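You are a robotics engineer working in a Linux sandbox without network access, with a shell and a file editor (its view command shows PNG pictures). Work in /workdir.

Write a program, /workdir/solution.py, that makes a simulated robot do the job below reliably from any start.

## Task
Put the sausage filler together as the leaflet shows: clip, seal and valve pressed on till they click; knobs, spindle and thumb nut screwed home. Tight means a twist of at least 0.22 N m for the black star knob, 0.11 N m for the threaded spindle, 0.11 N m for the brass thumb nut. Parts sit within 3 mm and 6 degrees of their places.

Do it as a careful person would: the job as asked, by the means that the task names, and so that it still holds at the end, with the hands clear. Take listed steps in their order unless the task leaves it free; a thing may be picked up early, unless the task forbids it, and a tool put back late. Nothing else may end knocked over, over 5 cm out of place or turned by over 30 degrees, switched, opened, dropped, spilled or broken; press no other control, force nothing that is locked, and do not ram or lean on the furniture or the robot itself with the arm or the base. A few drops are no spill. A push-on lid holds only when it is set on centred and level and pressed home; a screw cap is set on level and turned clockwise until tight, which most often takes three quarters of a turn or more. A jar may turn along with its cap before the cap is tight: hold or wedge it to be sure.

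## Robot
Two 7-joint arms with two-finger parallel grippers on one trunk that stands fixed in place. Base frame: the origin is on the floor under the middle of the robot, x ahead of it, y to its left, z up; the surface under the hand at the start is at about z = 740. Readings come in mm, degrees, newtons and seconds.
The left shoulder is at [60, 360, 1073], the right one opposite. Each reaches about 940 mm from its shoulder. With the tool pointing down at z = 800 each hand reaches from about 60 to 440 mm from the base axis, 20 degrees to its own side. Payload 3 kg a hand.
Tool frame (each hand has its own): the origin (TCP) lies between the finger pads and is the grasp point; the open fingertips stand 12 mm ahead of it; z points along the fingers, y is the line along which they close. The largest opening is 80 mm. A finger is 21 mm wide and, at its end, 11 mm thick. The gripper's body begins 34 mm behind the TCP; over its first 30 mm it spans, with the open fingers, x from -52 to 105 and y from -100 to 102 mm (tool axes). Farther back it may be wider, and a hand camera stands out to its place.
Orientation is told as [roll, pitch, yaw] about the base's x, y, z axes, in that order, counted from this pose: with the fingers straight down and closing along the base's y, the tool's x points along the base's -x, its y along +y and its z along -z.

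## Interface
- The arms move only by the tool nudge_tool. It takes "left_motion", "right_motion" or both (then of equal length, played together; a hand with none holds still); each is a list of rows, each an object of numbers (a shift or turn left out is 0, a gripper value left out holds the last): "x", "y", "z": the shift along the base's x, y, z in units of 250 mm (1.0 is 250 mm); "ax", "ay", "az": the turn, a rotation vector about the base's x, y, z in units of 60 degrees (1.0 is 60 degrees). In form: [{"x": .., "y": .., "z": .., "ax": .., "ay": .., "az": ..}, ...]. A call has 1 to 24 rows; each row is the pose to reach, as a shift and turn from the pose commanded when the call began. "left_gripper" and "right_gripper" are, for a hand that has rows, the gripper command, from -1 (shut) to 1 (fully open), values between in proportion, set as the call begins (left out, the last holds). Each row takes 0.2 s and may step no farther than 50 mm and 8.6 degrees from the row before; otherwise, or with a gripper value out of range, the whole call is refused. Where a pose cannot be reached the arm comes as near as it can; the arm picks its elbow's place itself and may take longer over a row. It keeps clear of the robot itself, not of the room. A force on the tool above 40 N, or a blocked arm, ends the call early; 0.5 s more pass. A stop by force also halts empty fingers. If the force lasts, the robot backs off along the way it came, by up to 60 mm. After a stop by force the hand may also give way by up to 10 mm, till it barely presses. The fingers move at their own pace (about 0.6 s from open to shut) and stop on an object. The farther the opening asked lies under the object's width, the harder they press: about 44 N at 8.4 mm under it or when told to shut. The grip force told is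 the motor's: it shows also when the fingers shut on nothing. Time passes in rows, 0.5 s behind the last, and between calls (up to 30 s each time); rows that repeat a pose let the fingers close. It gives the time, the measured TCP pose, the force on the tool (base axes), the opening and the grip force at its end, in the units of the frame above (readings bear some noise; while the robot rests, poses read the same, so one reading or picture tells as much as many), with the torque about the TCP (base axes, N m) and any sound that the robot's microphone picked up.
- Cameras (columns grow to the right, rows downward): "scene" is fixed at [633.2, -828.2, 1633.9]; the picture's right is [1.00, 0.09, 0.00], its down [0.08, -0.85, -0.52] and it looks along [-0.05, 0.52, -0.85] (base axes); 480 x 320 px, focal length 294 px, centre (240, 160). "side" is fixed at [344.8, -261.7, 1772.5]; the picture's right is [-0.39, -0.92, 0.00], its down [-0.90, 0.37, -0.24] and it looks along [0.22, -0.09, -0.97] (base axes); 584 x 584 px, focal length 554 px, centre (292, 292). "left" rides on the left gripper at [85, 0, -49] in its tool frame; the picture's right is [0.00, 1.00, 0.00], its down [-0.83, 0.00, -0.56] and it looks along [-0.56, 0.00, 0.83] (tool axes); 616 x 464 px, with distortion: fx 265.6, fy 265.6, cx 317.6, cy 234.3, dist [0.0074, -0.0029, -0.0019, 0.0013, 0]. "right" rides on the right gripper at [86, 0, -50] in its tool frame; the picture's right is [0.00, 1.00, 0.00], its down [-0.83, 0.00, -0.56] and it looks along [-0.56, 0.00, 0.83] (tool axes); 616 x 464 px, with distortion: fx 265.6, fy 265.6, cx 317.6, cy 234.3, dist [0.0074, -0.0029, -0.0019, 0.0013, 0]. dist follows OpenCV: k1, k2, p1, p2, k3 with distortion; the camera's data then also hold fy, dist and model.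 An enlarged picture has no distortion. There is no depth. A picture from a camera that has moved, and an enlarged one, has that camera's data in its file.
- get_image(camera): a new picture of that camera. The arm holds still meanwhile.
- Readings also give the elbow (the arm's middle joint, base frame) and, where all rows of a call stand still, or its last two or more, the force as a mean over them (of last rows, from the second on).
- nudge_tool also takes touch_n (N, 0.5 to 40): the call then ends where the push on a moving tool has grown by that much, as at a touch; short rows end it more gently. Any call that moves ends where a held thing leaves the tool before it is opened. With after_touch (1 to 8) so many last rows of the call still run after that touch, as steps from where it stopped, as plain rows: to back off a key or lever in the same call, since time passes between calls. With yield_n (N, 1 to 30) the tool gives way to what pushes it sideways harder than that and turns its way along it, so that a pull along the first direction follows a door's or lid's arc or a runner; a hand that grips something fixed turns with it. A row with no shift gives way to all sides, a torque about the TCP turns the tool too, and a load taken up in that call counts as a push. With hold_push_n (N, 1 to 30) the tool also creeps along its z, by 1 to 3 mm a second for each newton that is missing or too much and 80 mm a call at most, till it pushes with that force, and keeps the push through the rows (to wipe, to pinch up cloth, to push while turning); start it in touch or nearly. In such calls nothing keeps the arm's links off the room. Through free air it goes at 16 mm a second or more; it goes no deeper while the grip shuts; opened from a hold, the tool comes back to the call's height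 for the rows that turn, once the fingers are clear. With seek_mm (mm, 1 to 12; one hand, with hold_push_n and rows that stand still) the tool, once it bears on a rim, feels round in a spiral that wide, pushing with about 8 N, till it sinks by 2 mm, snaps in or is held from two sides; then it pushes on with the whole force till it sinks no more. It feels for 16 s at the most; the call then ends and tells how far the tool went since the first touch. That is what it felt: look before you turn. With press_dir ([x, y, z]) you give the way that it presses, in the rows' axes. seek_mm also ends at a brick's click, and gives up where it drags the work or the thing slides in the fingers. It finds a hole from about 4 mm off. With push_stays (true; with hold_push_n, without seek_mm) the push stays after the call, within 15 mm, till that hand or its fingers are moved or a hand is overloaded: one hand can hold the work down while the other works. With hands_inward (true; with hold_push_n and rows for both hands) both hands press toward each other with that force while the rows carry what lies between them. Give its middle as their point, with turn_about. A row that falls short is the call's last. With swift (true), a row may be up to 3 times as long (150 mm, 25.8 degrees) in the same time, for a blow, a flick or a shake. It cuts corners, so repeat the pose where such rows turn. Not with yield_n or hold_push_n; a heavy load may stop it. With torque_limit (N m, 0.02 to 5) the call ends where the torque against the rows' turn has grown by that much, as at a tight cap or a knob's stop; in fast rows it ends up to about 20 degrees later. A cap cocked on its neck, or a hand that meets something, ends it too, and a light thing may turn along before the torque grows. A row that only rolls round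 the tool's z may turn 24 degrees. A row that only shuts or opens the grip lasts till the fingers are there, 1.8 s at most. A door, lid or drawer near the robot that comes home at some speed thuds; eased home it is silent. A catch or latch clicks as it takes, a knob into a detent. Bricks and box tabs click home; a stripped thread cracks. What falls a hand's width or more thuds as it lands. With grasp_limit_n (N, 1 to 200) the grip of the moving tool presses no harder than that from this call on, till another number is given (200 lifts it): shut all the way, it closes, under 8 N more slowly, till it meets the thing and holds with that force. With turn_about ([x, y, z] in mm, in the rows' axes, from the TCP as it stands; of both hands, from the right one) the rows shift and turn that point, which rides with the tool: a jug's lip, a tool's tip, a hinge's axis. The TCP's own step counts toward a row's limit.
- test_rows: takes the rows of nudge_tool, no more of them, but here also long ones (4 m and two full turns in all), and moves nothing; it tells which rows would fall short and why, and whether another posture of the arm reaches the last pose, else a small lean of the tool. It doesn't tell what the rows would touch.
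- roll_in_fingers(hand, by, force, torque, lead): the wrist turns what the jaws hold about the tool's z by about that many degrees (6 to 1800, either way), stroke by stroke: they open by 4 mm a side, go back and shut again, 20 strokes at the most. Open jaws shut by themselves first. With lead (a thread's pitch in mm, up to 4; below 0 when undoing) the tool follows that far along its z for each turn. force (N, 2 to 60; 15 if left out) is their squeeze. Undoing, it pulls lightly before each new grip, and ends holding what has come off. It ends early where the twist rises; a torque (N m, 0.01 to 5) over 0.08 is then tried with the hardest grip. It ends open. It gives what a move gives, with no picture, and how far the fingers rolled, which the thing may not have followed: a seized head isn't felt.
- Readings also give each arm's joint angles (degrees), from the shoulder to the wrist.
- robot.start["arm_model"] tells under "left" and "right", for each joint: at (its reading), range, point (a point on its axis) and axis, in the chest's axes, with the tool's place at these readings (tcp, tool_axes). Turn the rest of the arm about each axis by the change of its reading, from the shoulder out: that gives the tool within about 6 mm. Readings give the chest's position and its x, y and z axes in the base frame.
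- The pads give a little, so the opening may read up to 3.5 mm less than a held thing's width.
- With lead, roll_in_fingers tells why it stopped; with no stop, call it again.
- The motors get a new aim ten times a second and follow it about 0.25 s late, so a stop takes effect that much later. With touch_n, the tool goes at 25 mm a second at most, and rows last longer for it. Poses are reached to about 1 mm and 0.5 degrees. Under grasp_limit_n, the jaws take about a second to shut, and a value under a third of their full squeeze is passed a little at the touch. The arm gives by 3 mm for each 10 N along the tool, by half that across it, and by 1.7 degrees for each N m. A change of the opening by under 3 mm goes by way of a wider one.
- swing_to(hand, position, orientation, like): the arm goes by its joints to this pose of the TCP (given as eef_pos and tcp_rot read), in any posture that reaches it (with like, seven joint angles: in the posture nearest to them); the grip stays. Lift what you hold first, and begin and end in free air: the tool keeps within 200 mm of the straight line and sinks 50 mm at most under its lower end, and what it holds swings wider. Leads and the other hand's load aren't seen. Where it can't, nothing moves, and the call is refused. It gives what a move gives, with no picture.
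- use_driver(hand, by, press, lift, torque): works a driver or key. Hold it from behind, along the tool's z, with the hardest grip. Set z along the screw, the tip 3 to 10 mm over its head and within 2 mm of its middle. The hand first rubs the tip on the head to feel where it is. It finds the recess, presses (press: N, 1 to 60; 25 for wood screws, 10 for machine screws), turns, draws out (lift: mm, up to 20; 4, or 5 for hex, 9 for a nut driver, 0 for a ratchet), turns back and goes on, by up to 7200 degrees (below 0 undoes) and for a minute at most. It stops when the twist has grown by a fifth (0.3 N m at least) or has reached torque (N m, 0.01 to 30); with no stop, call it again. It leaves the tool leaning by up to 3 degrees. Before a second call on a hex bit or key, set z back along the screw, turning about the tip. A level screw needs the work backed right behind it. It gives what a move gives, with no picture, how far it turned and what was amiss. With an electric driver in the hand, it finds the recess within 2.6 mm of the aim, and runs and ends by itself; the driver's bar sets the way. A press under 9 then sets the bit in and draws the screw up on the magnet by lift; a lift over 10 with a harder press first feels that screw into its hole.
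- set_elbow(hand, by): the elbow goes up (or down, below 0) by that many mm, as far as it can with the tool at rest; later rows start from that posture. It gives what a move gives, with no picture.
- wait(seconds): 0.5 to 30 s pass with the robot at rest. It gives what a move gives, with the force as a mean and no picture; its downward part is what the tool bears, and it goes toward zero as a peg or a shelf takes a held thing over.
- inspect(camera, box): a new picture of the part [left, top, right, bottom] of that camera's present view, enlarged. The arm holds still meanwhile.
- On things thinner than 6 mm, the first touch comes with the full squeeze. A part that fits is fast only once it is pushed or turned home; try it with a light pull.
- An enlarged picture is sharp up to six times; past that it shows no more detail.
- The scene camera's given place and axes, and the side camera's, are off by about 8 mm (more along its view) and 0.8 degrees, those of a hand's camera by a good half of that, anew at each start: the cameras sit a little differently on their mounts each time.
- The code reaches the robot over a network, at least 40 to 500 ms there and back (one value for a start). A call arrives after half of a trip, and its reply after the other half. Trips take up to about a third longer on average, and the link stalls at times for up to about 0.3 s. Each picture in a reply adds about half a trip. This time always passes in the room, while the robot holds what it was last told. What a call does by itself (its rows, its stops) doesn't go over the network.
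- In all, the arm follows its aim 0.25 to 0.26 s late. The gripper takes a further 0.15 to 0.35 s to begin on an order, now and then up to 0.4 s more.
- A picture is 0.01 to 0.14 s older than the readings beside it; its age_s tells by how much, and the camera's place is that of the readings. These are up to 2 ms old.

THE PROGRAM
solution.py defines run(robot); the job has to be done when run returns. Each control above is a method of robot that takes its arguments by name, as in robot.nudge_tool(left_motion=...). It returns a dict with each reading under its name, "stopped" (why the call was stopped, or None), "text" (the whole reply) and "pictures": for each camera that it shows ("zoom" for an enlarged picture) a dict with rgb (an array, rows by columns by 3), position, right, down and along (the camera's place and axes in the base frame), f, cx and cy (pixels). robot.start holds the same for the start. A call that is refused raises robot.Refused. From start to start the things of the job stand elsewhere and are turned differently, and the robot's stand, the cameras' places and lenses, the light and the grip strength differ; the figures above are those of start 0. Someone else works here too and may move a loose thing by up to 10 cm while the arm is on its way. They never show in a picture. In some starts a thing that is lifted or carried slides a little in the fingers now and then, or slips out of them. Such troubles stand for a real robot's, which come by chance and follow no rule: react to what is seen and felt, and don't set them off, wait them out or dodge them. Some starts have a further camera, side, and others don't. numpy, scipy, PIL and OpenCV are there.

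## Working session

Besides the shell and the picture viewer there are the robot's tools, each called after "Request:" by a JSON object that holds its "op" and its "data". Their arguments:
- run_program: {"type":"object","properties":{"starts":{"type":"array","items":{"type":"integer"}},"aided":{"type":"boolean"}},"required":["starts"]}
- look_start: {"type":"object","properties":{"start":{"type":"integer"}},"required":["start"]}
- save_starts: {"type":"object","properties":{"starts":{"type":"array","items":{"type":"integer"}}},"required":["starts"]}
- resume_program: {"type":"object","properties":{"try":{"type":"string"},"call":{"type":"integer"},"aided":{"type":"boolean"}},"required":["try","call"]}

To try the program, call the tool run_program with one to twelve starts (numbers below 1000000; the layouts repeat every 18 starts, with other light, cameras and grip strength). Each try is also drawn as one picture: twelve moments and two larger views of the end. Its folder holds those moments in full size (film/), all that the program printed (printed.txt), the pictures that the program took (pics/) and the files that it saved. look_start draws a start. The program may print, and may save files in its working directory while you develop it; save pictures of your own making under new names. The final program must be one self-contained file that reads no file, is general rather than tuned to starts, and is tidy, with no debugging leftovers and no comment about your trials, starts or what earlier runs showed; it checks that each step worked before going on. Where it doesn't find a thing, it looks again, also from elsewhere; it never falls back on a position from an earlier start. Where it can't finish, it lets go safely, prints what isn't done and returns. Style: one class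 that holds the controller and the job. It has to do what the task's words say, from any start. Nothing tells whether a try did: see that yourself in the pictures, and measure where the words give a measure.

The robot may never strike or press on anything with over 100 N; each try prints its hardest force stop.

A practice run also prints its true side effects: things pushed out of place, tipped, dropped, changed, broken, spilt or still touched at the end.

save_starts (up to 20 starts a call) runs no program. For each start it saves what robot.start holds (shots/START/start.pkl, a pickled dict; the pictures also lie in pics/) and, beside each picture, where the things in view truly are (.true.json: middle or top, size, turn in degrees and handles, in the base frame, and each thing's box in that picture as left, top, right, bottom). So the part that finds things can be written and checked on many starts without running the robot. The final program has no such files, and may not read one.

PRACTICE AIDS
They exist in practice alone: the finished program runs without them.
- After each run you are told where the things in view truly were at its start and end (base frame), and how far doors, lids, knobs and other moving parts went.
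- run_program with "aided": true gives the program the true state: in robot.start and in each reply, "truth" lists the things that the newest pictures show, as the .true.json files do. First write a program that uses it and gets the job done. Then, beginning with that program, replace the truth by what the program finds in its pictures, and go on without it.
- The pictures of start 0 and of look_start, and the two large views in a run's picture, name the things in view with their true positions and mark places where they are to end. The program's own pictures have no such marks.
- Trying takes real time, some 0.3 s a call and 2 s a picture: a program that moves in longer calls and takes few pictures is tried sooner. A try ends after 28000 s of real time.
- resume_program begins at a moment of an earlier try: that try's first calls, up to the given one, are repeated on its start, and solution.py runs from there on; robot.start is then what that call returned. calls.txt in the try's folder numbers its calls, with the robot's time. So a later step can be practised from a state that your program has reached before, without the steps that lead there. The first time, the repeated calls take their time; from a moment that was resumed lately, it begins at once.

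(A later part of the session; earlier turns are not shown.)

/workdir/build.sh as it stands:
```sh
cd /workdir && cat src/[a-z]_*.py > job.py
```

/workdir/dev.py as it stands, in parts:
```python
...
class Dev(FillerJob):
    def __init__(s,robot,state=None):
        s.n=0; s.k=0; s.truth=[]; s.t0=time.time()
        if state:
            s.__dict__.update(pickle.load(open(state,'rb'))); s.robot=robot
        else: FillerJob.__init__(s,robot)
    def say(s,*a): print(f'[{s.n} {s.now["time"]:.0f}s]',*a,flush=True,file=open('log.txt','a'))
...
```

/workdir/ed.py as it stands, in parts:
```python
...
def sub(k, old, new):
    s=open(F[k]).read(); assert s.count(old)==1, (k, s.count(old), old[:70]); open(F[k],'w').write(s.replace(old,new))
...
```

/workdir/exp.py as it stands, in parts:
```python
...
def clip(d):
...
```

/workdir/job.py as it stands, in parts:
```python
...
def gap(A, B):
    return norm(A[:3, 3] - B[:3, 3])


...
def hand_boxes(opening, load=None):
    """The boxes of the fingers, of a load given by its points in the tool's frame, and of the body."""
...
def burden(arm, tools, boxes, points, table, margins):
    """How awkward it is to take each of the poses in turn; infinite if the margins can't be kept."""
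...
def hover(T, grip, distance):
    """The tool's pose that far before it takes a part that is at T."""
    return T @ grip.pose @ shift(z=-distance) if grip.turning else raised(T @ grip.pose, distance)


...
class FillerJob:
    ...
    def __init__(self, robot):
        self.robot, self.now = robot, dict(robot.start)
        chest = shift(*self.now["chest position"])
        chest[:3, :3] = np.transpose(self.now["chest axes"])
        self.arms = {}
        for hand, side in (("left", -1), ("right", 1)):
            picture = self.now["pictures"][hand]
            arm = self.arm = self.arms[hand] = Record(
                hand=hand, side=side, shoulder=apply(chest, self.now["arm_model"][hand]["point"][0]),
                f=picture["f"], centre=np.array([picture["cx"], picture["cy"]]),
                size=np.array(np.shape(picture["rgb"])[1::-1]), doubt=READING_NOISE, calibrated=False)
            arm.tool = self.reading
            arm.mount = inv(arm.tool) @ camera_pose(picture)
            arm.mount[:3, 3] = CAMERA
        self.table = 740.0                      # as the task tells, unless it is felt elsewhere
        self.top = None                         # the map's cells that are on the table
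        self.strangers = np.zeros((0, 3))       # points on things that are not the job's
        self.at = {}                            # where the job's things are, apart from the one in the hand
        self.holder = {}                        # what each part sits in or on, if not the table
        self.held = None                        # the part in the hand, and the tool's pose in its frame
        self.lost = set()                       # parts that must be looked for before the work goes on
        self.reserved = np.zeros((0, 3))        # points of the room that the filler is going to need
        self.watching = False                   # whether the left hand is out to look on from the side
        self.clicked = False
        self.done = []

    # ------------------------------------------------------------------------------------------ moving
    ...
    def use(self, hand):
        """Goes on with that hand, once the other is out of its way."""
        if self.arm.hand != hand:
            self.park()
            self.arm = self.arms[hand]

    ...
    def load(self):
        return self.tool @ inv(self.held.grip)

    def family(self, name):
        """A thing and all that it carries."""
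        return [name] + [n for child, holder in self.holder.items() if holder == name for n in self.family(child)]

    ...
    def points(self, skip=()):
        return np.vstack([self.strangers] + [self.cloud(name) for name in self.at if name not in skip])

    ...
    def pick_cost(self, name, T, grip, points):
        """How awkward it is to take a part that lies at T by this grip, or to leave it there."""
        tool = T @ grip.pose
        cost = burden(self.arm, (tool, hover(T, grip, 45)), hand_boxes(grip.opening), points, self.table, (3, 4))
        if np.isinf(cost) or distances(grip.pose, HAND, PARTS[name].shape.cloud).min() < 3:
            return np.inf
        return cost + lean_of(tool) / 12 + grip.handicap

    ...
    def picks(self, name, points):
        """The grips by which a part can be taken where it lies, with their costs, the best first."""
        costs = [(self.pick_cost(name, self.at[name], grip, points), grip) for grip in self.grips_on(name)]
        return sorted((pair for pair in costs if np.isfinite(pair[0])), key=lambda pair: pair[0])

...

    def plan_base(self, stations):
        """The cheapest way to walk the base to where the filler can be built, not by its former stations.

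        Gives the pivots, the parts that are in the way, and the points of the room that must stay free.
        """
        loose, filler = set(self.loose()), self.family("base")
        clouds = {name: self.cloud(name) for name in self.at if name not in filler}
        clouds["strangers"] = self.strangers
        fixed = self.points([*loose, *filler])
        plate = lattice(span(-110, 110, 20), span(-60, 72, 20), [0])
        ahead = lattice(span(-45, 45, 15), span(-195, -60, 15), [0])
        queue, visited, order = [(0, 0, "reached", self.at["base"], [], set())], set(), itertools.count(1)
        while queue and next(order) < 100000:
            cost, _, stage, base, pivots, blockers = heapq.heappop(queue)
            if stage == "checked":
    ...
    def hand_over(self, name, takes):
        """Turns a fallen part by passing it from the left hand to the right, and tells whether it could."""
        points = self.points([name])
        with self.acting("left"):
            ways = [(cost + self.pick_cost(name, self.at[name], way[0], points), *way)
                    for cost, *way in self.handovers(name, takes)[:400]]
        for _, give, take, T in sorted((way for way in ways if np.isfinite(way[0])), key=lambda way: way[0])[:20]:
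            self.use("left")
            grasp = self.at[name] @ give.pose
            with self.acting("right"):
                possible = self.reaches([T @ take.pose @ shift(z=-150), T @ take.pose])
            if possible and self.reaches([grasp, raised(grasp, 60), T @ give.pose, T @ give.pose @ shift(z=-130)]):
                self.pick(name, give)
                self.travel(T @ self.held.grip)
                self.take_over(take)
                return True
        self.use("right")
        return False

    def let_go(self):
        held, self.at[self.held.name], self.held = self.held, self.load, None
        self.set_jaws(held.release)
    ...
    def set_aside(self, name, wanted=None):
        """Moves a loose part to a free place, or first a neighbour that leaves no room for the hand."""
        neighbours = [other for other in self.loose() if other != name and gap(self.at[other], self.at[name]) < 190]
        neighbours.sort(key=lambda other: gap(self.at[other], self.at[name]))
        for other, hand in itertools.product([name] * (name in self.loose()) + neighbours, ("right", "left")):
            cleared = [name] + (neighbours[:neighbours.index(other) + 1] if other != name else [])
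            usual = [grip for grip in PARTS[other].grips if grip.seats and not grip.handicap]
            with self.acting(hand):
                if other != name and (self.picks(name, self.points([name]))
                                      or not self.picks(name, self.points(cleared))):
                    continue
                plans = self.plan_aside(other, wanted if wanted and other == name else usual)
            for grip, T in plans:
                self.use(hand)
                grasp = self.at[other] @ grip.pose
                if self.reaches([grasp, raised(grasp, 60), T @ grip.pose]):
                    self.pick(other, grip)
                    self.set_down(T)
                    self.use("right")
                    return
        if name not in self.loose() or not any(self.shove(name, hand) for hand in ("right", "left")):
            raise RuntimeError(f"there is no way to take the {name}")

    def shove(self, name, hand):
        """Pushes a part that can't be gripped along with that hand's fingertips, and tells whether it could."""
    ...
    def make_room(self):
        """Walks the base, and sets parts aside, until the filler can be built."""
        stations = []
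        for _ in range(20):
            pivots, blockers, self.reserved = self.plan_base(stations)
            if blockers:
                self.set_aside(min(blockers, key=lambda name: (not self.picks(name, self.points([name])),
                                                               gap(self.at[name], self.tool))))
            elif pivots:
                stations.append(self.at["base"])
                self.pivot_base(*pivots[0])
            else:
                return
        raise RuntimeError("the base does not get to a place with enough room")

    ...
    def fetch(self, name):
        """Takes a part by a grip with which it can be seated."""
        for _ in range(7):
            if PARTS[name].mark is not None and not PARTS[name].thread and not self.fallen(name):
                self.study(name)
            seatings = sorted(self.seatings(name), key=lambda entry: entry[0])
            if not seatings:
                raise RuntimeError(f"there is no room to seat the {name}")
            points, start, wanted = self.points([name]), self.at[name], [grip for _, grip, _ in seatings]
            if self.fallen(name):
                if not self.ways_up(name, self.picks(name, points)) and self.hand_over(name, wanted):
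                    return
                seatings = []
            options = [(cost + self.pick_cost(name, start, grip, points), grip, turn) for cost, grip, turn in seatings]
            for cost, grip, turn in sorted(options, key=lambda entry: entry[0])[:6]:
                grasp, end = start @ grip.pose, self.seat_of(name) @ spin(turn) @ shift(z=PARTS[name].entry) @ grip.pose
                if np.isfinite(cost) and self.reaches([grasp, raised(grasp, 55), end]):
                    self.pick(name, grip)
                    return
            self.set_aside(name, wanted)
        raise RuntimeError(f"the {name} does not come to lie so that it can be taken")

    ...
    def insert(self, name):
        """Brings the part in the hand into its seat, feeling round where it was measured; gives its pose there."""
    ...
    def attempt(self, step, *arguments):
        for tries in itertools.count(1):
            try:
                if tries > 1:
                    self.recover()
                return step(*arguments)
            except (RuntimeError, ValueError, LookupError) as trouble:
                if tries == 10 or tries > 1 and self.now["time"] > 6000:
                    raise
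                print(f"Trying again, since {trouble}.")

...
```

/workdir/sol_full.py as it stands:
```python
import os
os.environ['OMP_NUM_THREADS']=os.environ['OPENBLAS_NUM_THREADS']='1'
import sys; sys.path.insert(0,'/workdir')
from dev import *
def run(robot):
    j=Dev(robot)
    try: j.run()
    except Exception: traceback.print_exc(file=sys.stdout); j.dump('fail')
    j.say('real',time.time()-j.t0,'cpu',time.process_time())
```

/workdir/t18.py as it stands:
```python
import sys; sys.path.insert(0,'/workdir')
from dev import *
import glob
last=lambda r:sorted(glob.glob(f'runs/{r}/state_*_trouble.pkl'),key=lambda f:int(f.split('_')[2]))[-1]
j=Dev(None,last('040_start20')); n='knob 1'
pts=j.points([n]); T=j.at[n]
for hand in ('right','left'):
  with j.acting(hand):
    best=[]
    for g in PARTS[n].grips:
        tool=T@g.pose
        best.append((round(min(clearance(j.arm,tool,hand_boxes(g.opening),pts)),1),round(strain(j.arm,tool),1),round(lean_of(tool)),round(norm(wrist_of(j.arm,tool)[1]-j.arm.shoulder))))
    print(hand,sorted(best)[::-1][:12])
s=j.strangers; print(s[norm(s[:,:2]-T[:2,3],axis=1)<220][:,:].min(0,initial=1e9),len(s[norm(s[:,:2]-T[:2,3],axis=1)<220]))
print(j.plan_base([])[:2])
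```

```bash
cd /workdir; cat > /tmp/e.py <<'E'
import sys; sys.path.insert(0,'/workdir')
from ed import *
sub('I','''        """Moves a loose part to a free place, or first a neighbour that leaves no room for the hand."""
''','''        """Moves a part to a free place, or a neighbour that leaves no room for the hand; tells whether it could."""
''')
sub('I','''                    self.use("right")
                    return
        if name not in self.loose() or not any(self.shove(name, hand) for hand in ("right", "left")):
            raise RuntimeError(f"there is no way to take the {name}")
''','''                    self.use("right")
                    return True
        return name in self.loose() and any(self.shove(name, hand) for hand in ("right", "left"))
''')
sub('I','''        stations = []
        for _ in range(20):
            pivots, blockers, self.reserved = self.plan_base(stations)
            if blockers:
                self.set_aside(min(blockers, key=lambda name: (not self.picks(name, self.points([name])),
                                                               gap(self.at[name], self.tool))))
            elif pivots:
                stations.append(self.at["base"])
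''','''        stations, stuck = [], set()
        for _ in range(20):
            pivots, blockers, self.reserved = self.plan_base(stations, set(self.loose()) - stuck)
            if blockers:
                name = min(blockers, key=lambda n: (not self.picks(n, self.points([n])), gap(self.at[n], self.tool)))
                if not self.set_aside(name):
                    stuck.add(name)
            elif pivots:
                stations.append(self.at["base"])
''')
sub('I','''            self.set_aside(name, wanted)
        raise''','''            if not self.set_aside(name, wanted):
                raise RuntimeError(f"there is no way to take the {name}")
        raise''')
sub('H','''    def plan_base(self, stations):''','''    def plan_base(self, stations, loose):''')
sub('H','''        Gives the pivots, the parts that are in the way, and the points of the room that must stay free.
        """
        loose, filler = set(self.loose()), self.family("base")
''','''        Gives the pivots, those of the loose parts that are in the way, and the points that must stay free.
        """
        filler = self.family("base")
''')
sub('H','''        cost = burden(self.arm, (tool, hover(T, grip, 45)), hand_boxes(grip.opening), points, self.table, (3, 4))
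''','''        margins = np.array([3, 4]) - np.clip(self.tries - 2, 0, 3)
        cost = burden(self.arm, (tool, hover(T, grip, 45)), hand_boxes(grip.opening), points, self.table, margins)
''')
sub('H','''        """How awkward it is to take a part that lies at T by this grip, or to leave it there."""
''','''        """How awkward it is to take a part at T by this grip, or to leave it there.  Late tries need less room."""
''')
sub('G','''        self.clicked = False
        self.done = []
''','''        self.clicked = False                    # whether a click was heard since the last push began
        self.tries = 1                          # how often the present step has been begun
        self.done = []
''')
sub('I','''        for tries in itertools.count(1):
            try:
                if tries > 1:
''','''        for self.tries in itertools.count(1):
            try:
                if self.tries > 1:
''')
sub('I','''                if tries == 10 or tries > 1 and self.now["time"] > 6000:
''','''                if self.tries >= (10 if self.now["time"] < 6000 else 3):
''')
sub('dev','''            s.__dict__.update(pickle.load(open(state,'rb'))); s.robot=robot
''','''            s.tries=1; s.__dict__.update(pickle.load(open(state,'rb'))); s.robot=robot
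''')
E
python /tmp/e.py; sh build.sh; awk 'length>120{print FILENAME": "FNR": "length}' src/*.py; cat >> t18.py <<'E'
E
sed -i 's/^print(j.plan_base.*/t=time.time(); p=j.plan_base([],set(j.loose())-{n}); print([(s,P[-1][:2,3],yaw_of(P[-1])) for s,P in p[0]],p[1],time.time()-t)/' t18.py; python t18.py | tail -1; cat src/b_shapes.py src/e_finding.py
```

```text
[(np.float64(-1.0), array([ 753.4, -290.1]), np.float64(-9.543804555189844))] {'nozzle'} 1.3202056884765625


def rested(shape, T):
    """A shape turned as at T, with its middle over the origin and its lowest point at that level."""
    points = apply(T, shape.vertices)
    return shift(*-(points.min(0) + points.max(0))[:2] / 2, -points[:, 2].min()) @ T


def postures(shape, turned):
    """The ways in which a shape can lie on something level.  turned: it looks the same all round its z."""
    planes, middle, found = ConvexHull(shape.vertices).equations, shape.cloud.mean(0), []
    heights = -planes @ (*middle, 1)
    feet = middle + heights[:, None] * planes[:, :3]
    stable = (feet @ planes[:, :3].T + planes[:, 3]).max(1) < 0.8
    for down in planes[stable][heights[stable].argsort(), :3]:
        T = pitch(np.degrees(np.arccos(-down[2].clip(-1, 1)))) @ spin(0 if turned else -bearing(down))
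        if all(T[2, :3] @ other[2, :3] < (0.98 if turned else 0.9) for other in found):
            found.append(rested(shape, T))
    return found


OUTLET = pose((0, 0, 21.5), (90, 0, 0))  # the barrel's outlet, with z pointing out of it
FLANGE = 66.0                            # from the barrel's axis to the face of its flange
POST = 75.0                              # from the base's middle to each post
HOLE = 22.5                              # from the piston's axis to the valve's hole
SIDES = (1, -1)
CRANK_ARM = (loft([square(12, 0), square(12, 13.5), square(5.4, 13.5), square(5.4, 0)], closed=True),
             box((12, 76), (-8, 8), (0, 6)))
CRANK_HANDLE = lathe([(6.5, 6), (9.7, 18), (9.7, 43.5), (8.2, 45)], shift(66))
PLATE = loft([oblong((cut - 100, 100 - cut), (cut - 51, 62 - cut), z)
              for cut, z in ((1.6, 6.5), (0, 8.1), (0, 18.4), (1.6, 20))])
RING = loft([apply(spin(angle), [(41.7, 0, 19), (41.7, 0, 28), (48.2, 0, 28), (48.2, 0, 19)])
             for angle in span(-55, 235, 12)])

SHAPES = dict(
    base=solid(PLATE, RING, *[rod(6.9, 20, 134.3, shift(s * POST)) for s in SIDES],
               *[rod(3.9, 134.3, 157.8, shift(s * POST), 0.7) for s in SIDES],
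               *[box((s * 14.6, s * 20.7), (-49.6, -43.2), (20, 48)) for s in SIDES]),
    barrel=solid(lathe([(40.5, 0), (40.5, 100), (37.7, 100), (37.7, 70)]), rod(13.2, 37, 61.8, OUTLET),
                 lathe([(16.8, 61.8), (16.8, FLANGE), (10.8, FLANGE), (10.8, 61.9)], OUTLET)),
    nozzle=solid(lathe([(8.7, -23), (10.2, -21), (10.2, 0)]), rod(16.8, 0, 5), lathe([(11.4, 5), (7.9, 80)])),
    clip=solid(box((-18.9, 18.9), (-9, 9), (32, 48)),
               *[box((s * 14, s * 18.9), (t * 5.8, t * 9), (0, 32)) for s in SIDES for t in SIDES]),
    piston=solid(rod(36.7, 0, 6), rod(30.7, 6, 15, bevel=1.2), rod(11, 15, 40, bevel=0.5),
                 rod(3.1, 14.9, 15.1, shift(HOLE))),
    seal=solid(tube(36.7, 31.2, 0, 9)),
    valve=solid(rod(3, 0, 8), rod(6, 8, 30, bevel=0.6)),
    bridge=solid(tube(16.7, 6.5, 0, 14), *[tube(13.3, 4.6, 0, 14, shift(s * POST)) for s in SIDES],
                 *[box((s * 12, s * 67), (-10.3, 10.3), (0, 13.98)) for s in SIDES]),
    knob=solid(rod(8.5, 0, 12), lathe([(16.1, 12), (17.6, 13.5), (17.6, 24.5), (16.1, 26)], lobes=0.107)),
    spindle=solid(rod(5.3, 0, 79), rod(11.8, 79, 95.3), loft([square(5, 95.3), square(5, 103), square(3.5, 106)]),
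                  rod(3, 106, 117.5, bevel=0.6)),
    crank=solid(*CRANK_ARM, CRANK_HANDLE),
    nut=solid(rod(8.3, 0, 13), rod(12, 13, 22, bevel=1.2)),
    block=solid(box((-25, 25), (-48, 48), (0, 34))))
LOOK_ALIKE = solid((SHAPES["knob"].vertices * (0.935, 0.935, 1), SHAPES["knob"].faces))  # another kit's knob

FINGER = solid(box((-10, 10), (-0.3, 16.5), (-7, 12)),
               loft([oblong((-12, 12), ys, z) for ys, z in (((8, 38), -45), ((17, 30), -25), ((7, 17.5), -7))]))
PALM = solid(loft([oblong((-half, half), (-104, 104), z) for half, z in ((34, -100), (34, -52), (22, -35))]),
             rod(55, -260, -100))
CAMERA = (85.5, 0, -49.5)  # its place in the tool's frame
CAMERA_ARM = solid(box((25, 108), (-17, 17), (-90, -48)))


def hand_bodies(tool, opening):
    return [(PALM, tool)] + [(FINGER, tool @ spin(a) @ shift(y=opening / 2)) for a in (0, 180)]


# ------------------------------------------------------------------------------- finding on the table
# A colour is a range of log(red / green), log(blue / green) and log(brightness), each less the table's.

COLOURS = dict(table=((-0.06, -0.06, -0.2), (0.06, 0.06, 0.2)), grey=((-0.07, -0.07, -0.5), (0.07, 0.07, 0.2)),
               white=((-0.1, -0.12, 0.2), (0.12, 0.1, 9)), black=((-0.1, -0.1, -9), (0.12, 0.12, -0.2)),
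               green=((-2, -0.4, -9), (-0.15, 0.05, 9)), red=((0.55, -0.28, -9), (3, 0.2, 9)),
               orange=((0.26, -1, -9), (1.2, -0.17, 9)), brass=((-0.05, -3, -9), (0.42, -0.5, 9)),
               wood=((0.1, -0.46, -9), (0.32, -0.17, 9)), meat=((0.16, -0.16, -9), (0.55, 0.1, 9)),
               blue=((-2, 0.25, -9), (0, 3, 9)))
CELL = 2.5
XS, YS = np.arange(150, 1150, CELL), np.arange(-1000, 520, CELL)


def table_tones(view):
    """The picture in the terms of COLOURS; the table is what has the commonest hue."""
    if "tones" not in view.cache:
        r, g, b = cv2.split(np.log(cv2.GaussianBlur(view.rgb.astype(np.float32), (0, 0), 0.7) + 8))
        tones = np.dstack([r - g, b - g, (r + g + b) / 3])
        view.cache["clear"] = ~silhouette(view, view.gripper, 4)
        small, clear = tones[2::4, 2::4], view.cache["clear"][2::4, 2::4]
        counts, reds, blues = np.histogram2d(*small[clear][:, :2].T, bins=np.arange(-0.3, 0.3, 0.01))
        i, j = np.unravel_index(cv2.GaussianBlur(counts, (0, 0), 1.5).argmax(), counts.shape)
        plain = clear & (norm(small[..., :2] - (reds[i] + 0.005, blues[j] + 0.005), axis=2) < 0.045)
        level = np.ones_like(small) * np.median(small[plain], axis=0)
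        for band in (0.25, 0.2, 0.15, 0.15):
            weight = (clear & (abs(small - level) < (0.04, 0.04, band)).all(2))[..., None].astype(np.float32)
            sums = cv2.GaussianBlur(np.dstack([small * weight, weight]), (0, 0), 7)
            level = (sums[..., :3] + 0.02 * level) / (sums[..., 3:] + 0.02)
        view.cache["tones"] = tones - cv2.resize(level, tuple(view.size))
    return view.cache["tones"]


def colour_map(views, colour, height):
    """For each cell of a level plane, the share of the views that see this colour there, and their number."""
    hits, seen = np.zeros((2, len(XS), len(YS)), np.float32)
    for view in views:
        shown = cv2.inRange(table_tones(view), *COLOURS[colour]) > 0
        layers = np.dstack([shown & view.cache["clear"], view.cache["clear"]]).astype(np.float32)
        M = inv(view.pose) @ shift(XS[0], YS[0], height)
        lens = np.c_[np.eye(3)[:, :2] * view.f, [*(view.centre - 0.5), 1]]
        flat = cv2.warpPerspective(layers, lens @ (M[:3, [1, 0, 3]] * (CELL, CELL, 1)), (len(YS), len(XS)),
                                   flags=cv2.INTER_LINEAR | cv2.WARP_INVERSE_MAP)
        hits += flat[..., 0]
        seen += flat[..., 1]
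    return hits / seen.clip(1), seen


def footprint(shape, T, size, origin):
    """The cells that a body covers, on a grid of that size whose first cell lies at origin."""
    mask = np.zeros(size, np.uint8)
    cells = (apply(T, shape.vertices)[:, :2] - origin) / CELL
    for corners in cells[shape.faces][..., ::-1].round().astype(np.int32):
        cv2.fillConvexPoly(mask, corners, 1)
    return mask


def ground_of(bodies):
    """The map's cells that the bodies cover."""
    size = len(XS), len(YS)
    return np.max([np.zeros(size, np.uint8)] + [footprint(*body, size, (XS[0], YS[0])) for body in bodies], axis=0)


def sightings(views, patches, table, allowed, count):
    """The likeliest placings of coloured bodies on the table, as seen from above, with their scores."""
    if not patches:
        return []
    clouds = [apply(T, shape.cloud) for _, shape, T in patches]
    maps = [colour_map(views, colour, table + min(0.85 * z.max(), np.percentile(z, 30) + 25))[0]
            for (colour, _, _), z in zip(patches, (cloud[:, 2] for cloud in clouds))]
    around = 0.5 * colour_map(views, "grey", table)[0] - 0.7 * maps[0]
    half = int(norm(np.vstack(clouds)[:, :2], axis=1).max() / CELL) + 8
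    best, yaws = np.full(around.shape, -9, np.float32), np.zeros(around.shape)
    for yaw in range(0, 360, 10) if np.ptp(np.ptp(clouds[0][:, :2], axis=0)) > 5 else [0]:
        masks = [footprint(shape, spin(yaw) @ T, (2 * half + 1,) * 2, -half * CELL) for _, shape, T in patches]
        ring = cv2.dilate(np.max(masks, 0), disc(6)) - cv2.dilate(np.max(masks, 0), disc(1))
        score = np.mean([cv2.filter2D(own, -1, mask / mask.sum()) for own, mask in zip(maps, masks)], 0)
        score += cv2.filter2D(around, -1, ring / ring.sum())
        yaws[score > best] = yaw
        best = np.maximum(best, score)
    best[~allowed] = -9
    found = []
    for _ in range(count):
        i, j = np.unravel_index(best.argmax(), best.shape)
        found.append((float(best[i, j]), shift(XS[i], YS[j], table) @ spin(yaws[i, j])))
        cv2.circle(best, (int(j), int(i)), max(12, half - 8), -9, -1)
    return found


def table_top(views, table):
    """The cells of the table's top, whose front edge is straight."""
    share, _ = colour_map(views, "table", table)
    sure = cv2.morphologyEx((share > 0.7).astype(np.uint8), cv2.MORPH_OPEN, disc(3))
    _, labels, stats, _ = cv2.connectedComponentsWithStats(sure)
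    largest = (labels == 1 + stats[1:, cv2.CC_STAT_AREA].argmax()).astype(np.uint8)
    columns = np.nonzero(largest.any(0))[0]
    front = largest.argmax(0)[columns]
    slope = np.median((front[80:] - front[:-80]) / (columns[80:] - columns[:-80]))
    largest[np.arange(len(XS))[:, None] < slope * np.arange(len(YS)) + np.median(front - slope * columns)] = 0
    return cv2.fillConvexPoly(np.zeros_like(sure), cv2.convexHull(cv2.findNonZero(largest)), 1) > 0


def strangers(views, bodies, table, top):
    """Points on top of whatever else is on the table.  Wide things are taken to rise like the leaflet."""
    for view in views:
        table_tones(view)
    masked = [Record(**{**vars(view), "cache": {"tones": view.cache["tones"],
                                                "clear": view.cache["clear"] & ~silhouette(view, bodies, 8)}})
              for view in views]
    share, seen = colour_map(masked, "table", table)
    taken = cv2.morphologyEx((top & (seen > 0.9) & (share < 0.4)).astype(np.uint8), cv2.MORPH_OPEN, disc(1))
    wide = cv2.morphologyEx(cv2.morphologyEx(taken, cv2.MORPH_CLOSE, disc(4)), cv2.MORPH_OPEN, disc(8))
    taken[cv2.dilate(ground_of(bodies), disc(14)) > 0] = 0
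    depth = np.cumsum(wide, axis=0, dtype=int)
    depth -= np.maximum.accumulate(depth * (wide == 0), axis=0)
    i, j = np.nonzero((taken | wide)[::3, ::3])
    return np.c_[XS[3 * i], YS[3 * j], table + np.minimum(30 + 1.4 * CELL * depth[3 * i, 3 * j], 280)]


def cells_of(points):
    """The map's cells under the points, ready to index it."""
    cells = ((np.asarray(points)[..., :2] - (XS[0], YS[0])) / CELL).round().astype(int)
    return tuple(np.moveaxis(cells.clip(0, (len(XS) - 1, len(YS) - 1)), -1, 0))


def about(point, angle):
    """The turn about the upright through a point."""
    return shift(*point) @ spin(angle) @ shift(*-np.asarray(point))


def in_sight(views, point):
    """The views that show a point, nearest first."""
    def shows(view):
        seen = apply(inv(view.pose), [point])
        return (abs(to_pixels(view, seen) - view.size / 2) < view.size / 2 - 8).all() and seen[0, 2] > 20 \
            and not hidden(view, seen, view.gripper)[0]
    return sorted(filter(shows, views), key=lambda view: norm(view.pose[:3, 3] - point))


def locate(views, shape, guess, reach, swing, others=()):
    """Fits a shape that rests on something level, within reach mm and swing degrees of the guess."""
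    points = apply(guess, shape.cloud)
    views = in_sight(views, points.mean(0))[:4]
    if not views:
        return Record(pose=guess, quality=0.0)
    step = max(1.0, reach / 8)
    angles = span(-swing, swing, np.degrees(5 * max(step, 1.5) / np.ptp(points[:, :2], axis=0).max()))
    shifts = lattice(span(-reach, reach, step), span(-reach, reach, step), [0])
    T, _ = search(views, shape, [about(points.mean(0), a) @ guess for a in angles], shifts, step, others)
    found = fit(views, [(shape, T)], shift(*T[:3, 3]), (4, 4, 0, 0, 0, min(swing, 8)),
                (3 * step, 2 * step, 2, 1.5, 1, 1), others)
    return Record(pose=found.motion @ T, quality=found.quality)


def locate_fallen(views, name, place, others):
    """Fits a part that lies near a place in whatever posture."""
    spec, fits = PARTS[name], []
    for rest in postures(spec.shape, spec.repeat <= 90 or name == "piston"):
        tilted = 5 < tilt_of(rest) < 175
        T = locate(views, spec.shape, shift(*place) @ rest, 24, 180 if tilted else spec.repeat / 2, others).pose
        found = fit(views, [(spec.shape, T)], shift(*apply(T, spec.shape.cloud.mean(0))),
                    (2, 2, 1, 3, 3, 3) if tilted else (2, 2, 0, 0, 0, 3), (3, 2, 1.2, 1), others)
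        T, score = search(views, spec.shape, [found.motion @ T], np.zeros((1, 3)), 0.7, others)
        fits.append(Record(pose=T, quality=found.quality, score=score))
    best = max(fits, key=lambda found: found.quality * (found.score + 30))
    if name == "bridge":
        best.pose = max((best.pose, best.pose @ shift(z=14) @ pitch(180)), key=lambda T: countersinks(views, T))
    return best


def countersinks(views, T):
    """How well the bridge's countersinks are borne out: the middle one is on top, the outer ones underneath."""
    rims = [(0, 14, 8.3)] if T[2, 2] > 0 else [(side * POST, 0, 6.4) for side in SIDES]
    shifts = lattice(span(-1, 1, 0.5), span(-1, 1, 0.5), [0])
    return np.mean([search(views, solid(rod(radius, -0.05, 0.05)), [T @ shift(x, 0, z)], shifts, 0.4)[1] / radius
                    for x, z, radius in rims])


def clusters(points, radius, count):
    """The middles of the densest heaps of points, as seen from above."""
    middles, points = [], points[:, :2]
    while len(points) and len(middles) < count:
        near = norm(points[:, None] - points, axis=2) < radius
        middles.append(points[near[near.sum(1).argmax()]].mean(0))
        points = points[norm(points - middles[-1], axis=1) > 1.3 * radius]
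    return middles


def align_camera(views, shape, guess):
    """The camera's correction and the pose of a thing that stands on the table, from views all round it."""
    middle, rates, shifts, yaws = apply(guess, shape.cloud.mean(0)), [np.eye(5) / 15], [np.zeros(5)], []
    for view in views:
        seen = locate([view], shape, guess, 30, 5).pose
        ray = middle - view.pose[:3, 3]
        rates.append(np.c_[np.eye(2), np.c_[-np.eye(2), ray[:2] / ray[2]] @ view.pose[:3, :3]] / 2)
        shifts.append((seen - guess)[:2, 3] / 2)
        yaws.append(yaw_of(seen @ inv(guess)))
    rates, shifts, weights = np.vstack(rates), np.concatenate(shifts), 1
    for _ in range(6):
        x = np.linalg.lstsq((rates.T * weights).T, shifts * weights, rcond=None)[0]
        weights = 1 / np.sqrt(1 + (rates @ x - shifts) ** 2)
    T, camera = shift(*x[:2]) @ about(guess[:3, 3], np.median(yaws)) @ guess, shift(*x[2:])
    for reaches in ((10, 8, 6, 5, 4), (4, 3, 2, 1.5, 1.5)):
        moved = [seen_from(view, view.pose @ camera) for view in views]
        found = fit(moved, [(shape, T)], shift(*T[:3, 3]), (8, 8, 0, 0, 0, 3), reaches, (), (4, 4, 8, 0.5, 0.5, 0.5))
        T, camera = found.motion @ T, camera @ found.camera
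    return Record(pose=T, camera=camera, quality=found.quality)
```

```bash
cd /workdir; cp job.py solution.py; rm -rf src_v5; cp -r src src_v5; df -h /workdir | tail -1
```

```text
/dev/vda        252G  3.1G   79G   4% /
```

Request:
{"op": "run_program", "data": {"starts": [1008,1009,1010,1011]}}

```text
start 1008: the program ran to its end; ended at 1628 s after 742 calls; force stops 0; side effects: none; picture: runs/041_start1008/film.png
truly, at the start (base frame, mm): green filler base middle [733.0, -249.0, 819.0], turned 123.0 degrees; filled steel barrel middle [674.0, 2.0, 790.0], turned 55.0 degrees; white nozzle middle [459.0, -122.0, 754.0], turned 86.0 degrees; white piston middle [543.0, -32.0, 760.0], turned 107.0 degrees; green bridge bar middle [566.0, -485.0, 747.0], turned -94.0 degrees; crank middle [565.0, -129.0, 762.0], turned 148.0 degrees; red nozzle clip middle [651.0, -690.0, 764.0], turned 53.0 degrees; orange seal ring middle [527.0, -238.0, 744.0], turned -3.0 degrees; blue air valve middle [699.0, -477.0, 781.0], turned -73.0 degrees; black star knob middle [479.0, -369.0, 753.0], turned 171.0 degrees; black star knob middle [476.0, -437.0, 753.0], turned 156.0 degrees; threaded spindle middle [749.0, -461.0, 803.0], turned -73.0 degrees; brass thumb nut middle [636.0, -548.0, 751.0], turned -14.0 degrees; three-armed crown middle [503.0, 185.0, 749.0], turned -90.0 degrees; black crown knob middle [598.0, 215.0, 753.0], turned -90.0 degrees; steel skewer middle [478.0, 305.0, 823.0], turned -90.0 degrees
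truly, at the end (base frame, mm): green filler base middle [659.0, -267.0, 819.0], turned 73.0 degrees; filled steel barrel middle [676.0, -272.0, 810.0], turned 73.0 degrees; white nozzle middle [754.0, -296.0, 781.0], turned 87.0 degrees; white piston middle [664.0, -269.0, 850.0], turned 11.0 degrees; green bridge bar middle [664.0, -268.0, 881.0], turned -107.0 degrees; crank middle [695.0, -276.0, 988.0], turned -15.0 degrees; red nozzle clip middle [727.0, -288.0, 792.0], turned 73.0 degrees; orange seal ring middle [664.0, -269.0, 841.0], turned -10.0 degrees; blue air valve middle [686.0, -264.0, 852.0], turned -64.0 degrees; black star knob middle [643.0, -340.0, 901.0], turned -72.0 degrees; black star knob middle [686.0, -197.0, 901.0], turned -128.0 degrees; threaded spindle middle [664.0, -268.0, 929.0], turned -15.0 degrees; brass thumb nut middle [664.0, -268.0, 989.0], turned 88.0 degrees; blue dripping dish middle [90.0, -773.0, 754.0], turned -180.0 degrees
Trying again, since the fingers do not get the seal as they should.
The filler is put together.

start 1009: the program ran to its end; ended at 1544 s after 836 calls; force stops 0; side effects: none; picture: runs/041_start1009/film.png
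truly, at the start (base frame, mm): green filler base middle [653.0, -188.0, 819.0], turned -90.0 degrees; filled steel barrel middle [652.0, -5.0, 790.0], turned 91.0 degrees; white nozzle middle [438.0, -302.0, 754.0], turned 113.0 degrees; white piston middle [464.0, -33.0, 760.0], turned -129.0 degrees; green bridge bar middle [702.0, -555.0, 747.0], turned 34.0 degrees; crank middle [511.0, -166.0, 762.0], turned -69.0 degrees; red nozzle clip middle [533.0, -286.0, 764.0], turned -115.0 degrees; orange seal ring middle [668.0, 155.0, 744.0], turned 148.0 degrees; blue air valve middle [559.0, -390.0, 781.0], turned -67.0 degrees; black star knob middle [431.0, -401.0, 753.0], turned 155.0 degrees; black star knob middle [768.0, -433.0, 753.0], turned -156.0 degrees; threaded spindle middle [607.0, -370.0, 803.0], turned -67.0 degrees; brass thumb nut middle [567.0, -524.0, 751.0], turned -103.0 degrees; sausage filler leaflet middle [872.0, -146.0, 873.0], turned -86.0 degrees; spindle block middle [587.0, -378.0, 757.0], turned -67.0 degrees; black crown knob middle [548.0, 265.0, 753.0], turned -90.0 degrees
truly, at the end (base frame, mm): green filler base middle [653.0, -188.0, 819.0], turned -90.0 degrees; filled steel barrel middle [636.0, -189.0, 810.0], turned -90.0 degrees; white nozzle middle [554.0, -189.0, 781.0], turned -76.0 degrees; white piston middle [650.0, -188.0, 850.0], turned -153.0 degrees; green bridge bar middle [648.0, -187.0, 881.0], turned 90.0 degrees; crank middle [649.0, -219.0, 988.0], turned -88.0 degrees; red nozzle clip middle [583.0, -189.0, 792.0], turned -90.0 degrees; orange seal ring middle [650.0, -188.0, 841.0], turned 114.0 degrees; blue air valve middle [629.0, -199.0, 852.0], turned -63.0 degrees; black star knob middle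 [648.0, -263.0, 901.0], turned -142.0 degrees; black star knob middle [647.0, -113.0, 901.0], turned -54.0 degrees; threaded spindle middle [648.0, -187.0, 929.0], turned 2.0 degrees; brass thumb nut middle [648.0, -187.0, 989.0], turned -122.0 degrees; blue dripping dish middle [40.0, -723.0, 754.0], turned -180.0 degrees
Trying again, since the fingers do not get the nozzle as they should.
The filler is put together.

start 1010: the program ran to its end; ended at 1654 s after 809 calls; force stops 0; side effects: none; picture: runs/041_start1010/film.png
truly, at the start (base frame, mm): green filler base middle [768.0, -214.0, 819.0], turned 6.0 degrees; filled steel barrel middle [547.0, 134.0, 790.0], turned 124.0 degrees; white nozzle middle [509.0, -75.0, 754.0], turned 60.0 degrees; white piston middle [788.0, 48.0, 760.0], turned 144.0 degrees; green bridge bar middle [615.0, -445.0, 747.0], turned -104.0 degrees; crank middle [512.0, -293.0, 762.0], turned -104.0 degrees; red nozzle clip middle [600.0, -208.0, 764.0], turned -31.0 degrees; orange seal ring middle [618.0, -38.0, 744.0], turned -31.0 degrees; blue air valve middle [816.0, -390.0, 781.0], turned -100.0 degrees; black star knob middle [641.0, -592.0, 753.0], turned 145.0 degrees; black star knob middle [709.0, -394.0, 753.0], turned 158.0 degrees; threaded spindle middle [867.0, -399.0, 803.0], turned -100.0 degrees; brass thumb nut middle [810.0, -496.0, 751.0], turned -141.0 degrees; three-armed crown middle [553.0, 285.0, 749.0], turned -90.0 degrees; black crown knob middle [648.0, 315.0, 753.0], turned -90.0 degrees; steel skewer middle [528.0, 405.0, 823.0], turned -90.0 degrees
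truly, at the end (base frame, mm): green filler base middle [732.0, -148.0, 819.0], turned 23.0 degrees; filled steel barrel middle [739.0, -164.0, 810.0], turned 22.0 degrees; white nozzle middle [770.0, -240.0, 781.0], turned 140.0 degrees; white piston middle [734.0, -152.0, 850.0], turned -40.0 degrees; green bridge bar middle [734.0, -153.0, 881.0], turned -157.0 degrees; crank middle [763.0, -140.0, 988.0], turned 23.0 degrees; red nozzle clip middle [759.0, -213.0, 792.0], turned 22.0 degrees; orange seal ring middle [734.0, -152.0, 841.0], turned 5.0 degrees; blue air valve middle [751.0, -167.0, 852.0], turned -82.0 degrees; black star knob middle [665.0, -182.0, 901.0], turned -61.0 degrees; black star knob middle [803.0, -124.0, 901.0], turned -62.0 degrees; threaded spindle middle [734.0, -153.0, 929.0], turned 23.0 degrees; brass thumb nut middle [734.0, -153.0, 989.0], turned -62.0 degrees; blue dripping dish middle [140.0, -673.0, 754.0], turned -180.0 degrees; rotisserie middle [-10.0, -838.0, 807.0], turned -180.0 degrees
Trying again, since the base is not where it was.
Trying again, since the base is not where it was.
Trying again, since the fingers do not get the clip as they should.
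Trying again, since the piston has slid too far in the fingers.
The filler is put together.

start 1011: the program ran to its end; ended at 1541 s after 777 calls; force stops 0; side effects: none; picture: runs/041_start1011/film.png
truly, at the start (base frame, mm): green filler base middle [671.0, 47.0, 819.0], turned -104.0 degrees; filled steel barrel middle [516.0, -242.0, 790.0], turned 128.0 degrees; white nozzle middle [397.0, -234.0, 754.0], turned 90.0 degrees; white piston middle [422.0, 152.0, 760.0], turned -160.0 degrees; green bridge bar middle [449.0, -462.0, 747.0], turned 174.0 degrees; crank middle [673.0, -483.0, 762.0], turned 168.0 degrees; red nozzle clip middle [499.0, -353.0, 764.0], turned 170.0 degrees; orange seal ring middle [467.0, 37.0, 744.0], turned 48.0 degrees; blue air valve middle [592.0, -394.0, 781.0], turned -103.0 degrees; black star knob middle [477.0, -121.0, 753.0], turned 94.0 degrees; black star knob middle [628.0, -315.0, 753.0], turned -177.0 degrees; threaded spindle middle [643.0, -405.0, 803.0], turned -103.0 degrees; brass thumb nut middle [664.0, -238.0, 751.0], turned -7.0 degrees; spindle block middle [621.0, -400.0, 757.0], turned -103.0 degrees; black crown knob middle [548.0, 315.0, 753.0], turned -90.0 degrees; three-armed crown middle [453.0, 285.0, 749.0], turned -90.0 degrees
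truly, at the end (base frame, mm): green filler base middle [671.0, 46.0, 819.0], turned -105.0 degrees; filled steel barrel middle [654.0, 51.0, 810.0], turned -105.0 degrees; white nozzle middle [575.0, 72.0, 781.0], turned -90.0 degrees; white piston middle [667.0, 48.0, 850.0], turned -166.0 degrees; green bridge bar middle [665.0, 49.0, 881.0], turned -105.0 degrees; crank middle [677.0, 20.0, 988.0], turned -67.0 degrees; red nozzle clip middle [603.0, 65.0, 792.0], turned -104.0 degrees; orange seal ring middle [667.0, 48.0, 841.0], turned 61.0 degrees; blue air valve middle [645.0, 43.0, 852.0], turned 133.0 degrees; black star knob middle [685.0, 120.0, 901.0], turned -130.0 degrees; black star knob middle [646.0, -25.0, 901.0], turned 48.0 degrees; threaded spindle middle [665.0, 49.0, 929.0], turned 23.0 degrees; brass thumb nut middle [665.0, 49.0, 989.0], turned 60.0 degrees; carrot round middle [445.0, 725.0, 761.0], turned -53.0 degrees; steel skewer middle [428.0, 495.0, 823.0], turned -90.0 degrees; squash round middle [445.0, 650.0, 761.0], turned -90.0 degrees
Trying again, since the piston is not where it was.
The filler is put together.
```

```bash
cd /workdir; df -h /workdir | tail -1
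```

```text
/dev/vda        252G  3.4G   78G   5% /
```

```bash
cd /workdir; cp sol_full.py solution.py; cat rep.py tl.sh
```

```text
"""rep.py RUNPREFIX: compact report: per part, pushes and review"""
import sys,glob,re
for d in sorted(sum([glob.glob(f'/workdir/runs/{a}*') for a in sys.argv[1:]],[])):
    out=[];cur=None
    try: L=open(d+'/log.txt').read().split('\n')
    except OSError: continue
    for l in L:
        if '=====' in l:
            n=l.split('===== ')[1].split(' real')[0]
            if n!=cur: out.append('| '+n[:4]+n[4:].strip('abcdefghijklmnopqrstuvwxyz').strip()); cur=n
        elif '  push ' in l: out.append('+' if 'True' in l else 'x')
        elif ' review ' in l: out.append('r'+l.split('off ')[-1]+'/'+re.search(r' q(\S+)',l)[1][1:])
        elif 'TROUBLE' in l or 'IN RECOVERY' in l: out.append('!!'+l.split(']')[0][1:].split()[0]+':'+l.split('!!!!! ')[1].replace('TROUBLE ','')+'!!')
        elif 'pivot' in l: out.append('pv')
        elif 'set down' in l: out.append('sd')
        elif 'SEARCH' in l: out.append('S'+l.split('SEARCH ')[1])
        elif 'NO SIDE' in l: out.append('NOSIDE')
        elif re.search(r'pick .* left',l): out.append('LEFT')
        elif ' load' in l and 'slid' in l:
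            v=[float(x) for x in re.findall(r'-?\d+\.?\d*',l.split('slid')[1])]
            if max(map(abs,v[:3]))>2.5 or max(map(abs,v[3:]))>4: out.append(f'~{max(map(abs,v[:3])):.0f}/{max(map(abs,v[3:])):.0f}')
    print(d.split('/')[-1],' '.join(out),L[-2][-60:] if 'cpu' in L[-2] else 'RUNNING')
for d in runs/$1*; do echo $d; grep -E "=====|TROUBLE|cannot|take over|taken|RECOV" $d/log.txt | sed -E 's/^\[([0-9]+) [0-9]+s\]/\1/; s/real [0-9]+s//; s/=====//; s/!!!!! TROUBLE/!!/; s/ +/ /g; s/take over (.*) \[[^]]*\] lean ([0-9]+) .*/over \2/; s/taken.*/taken/' | tr '\n' ';' | cut -c1-${2:-1100}; echo; done
```

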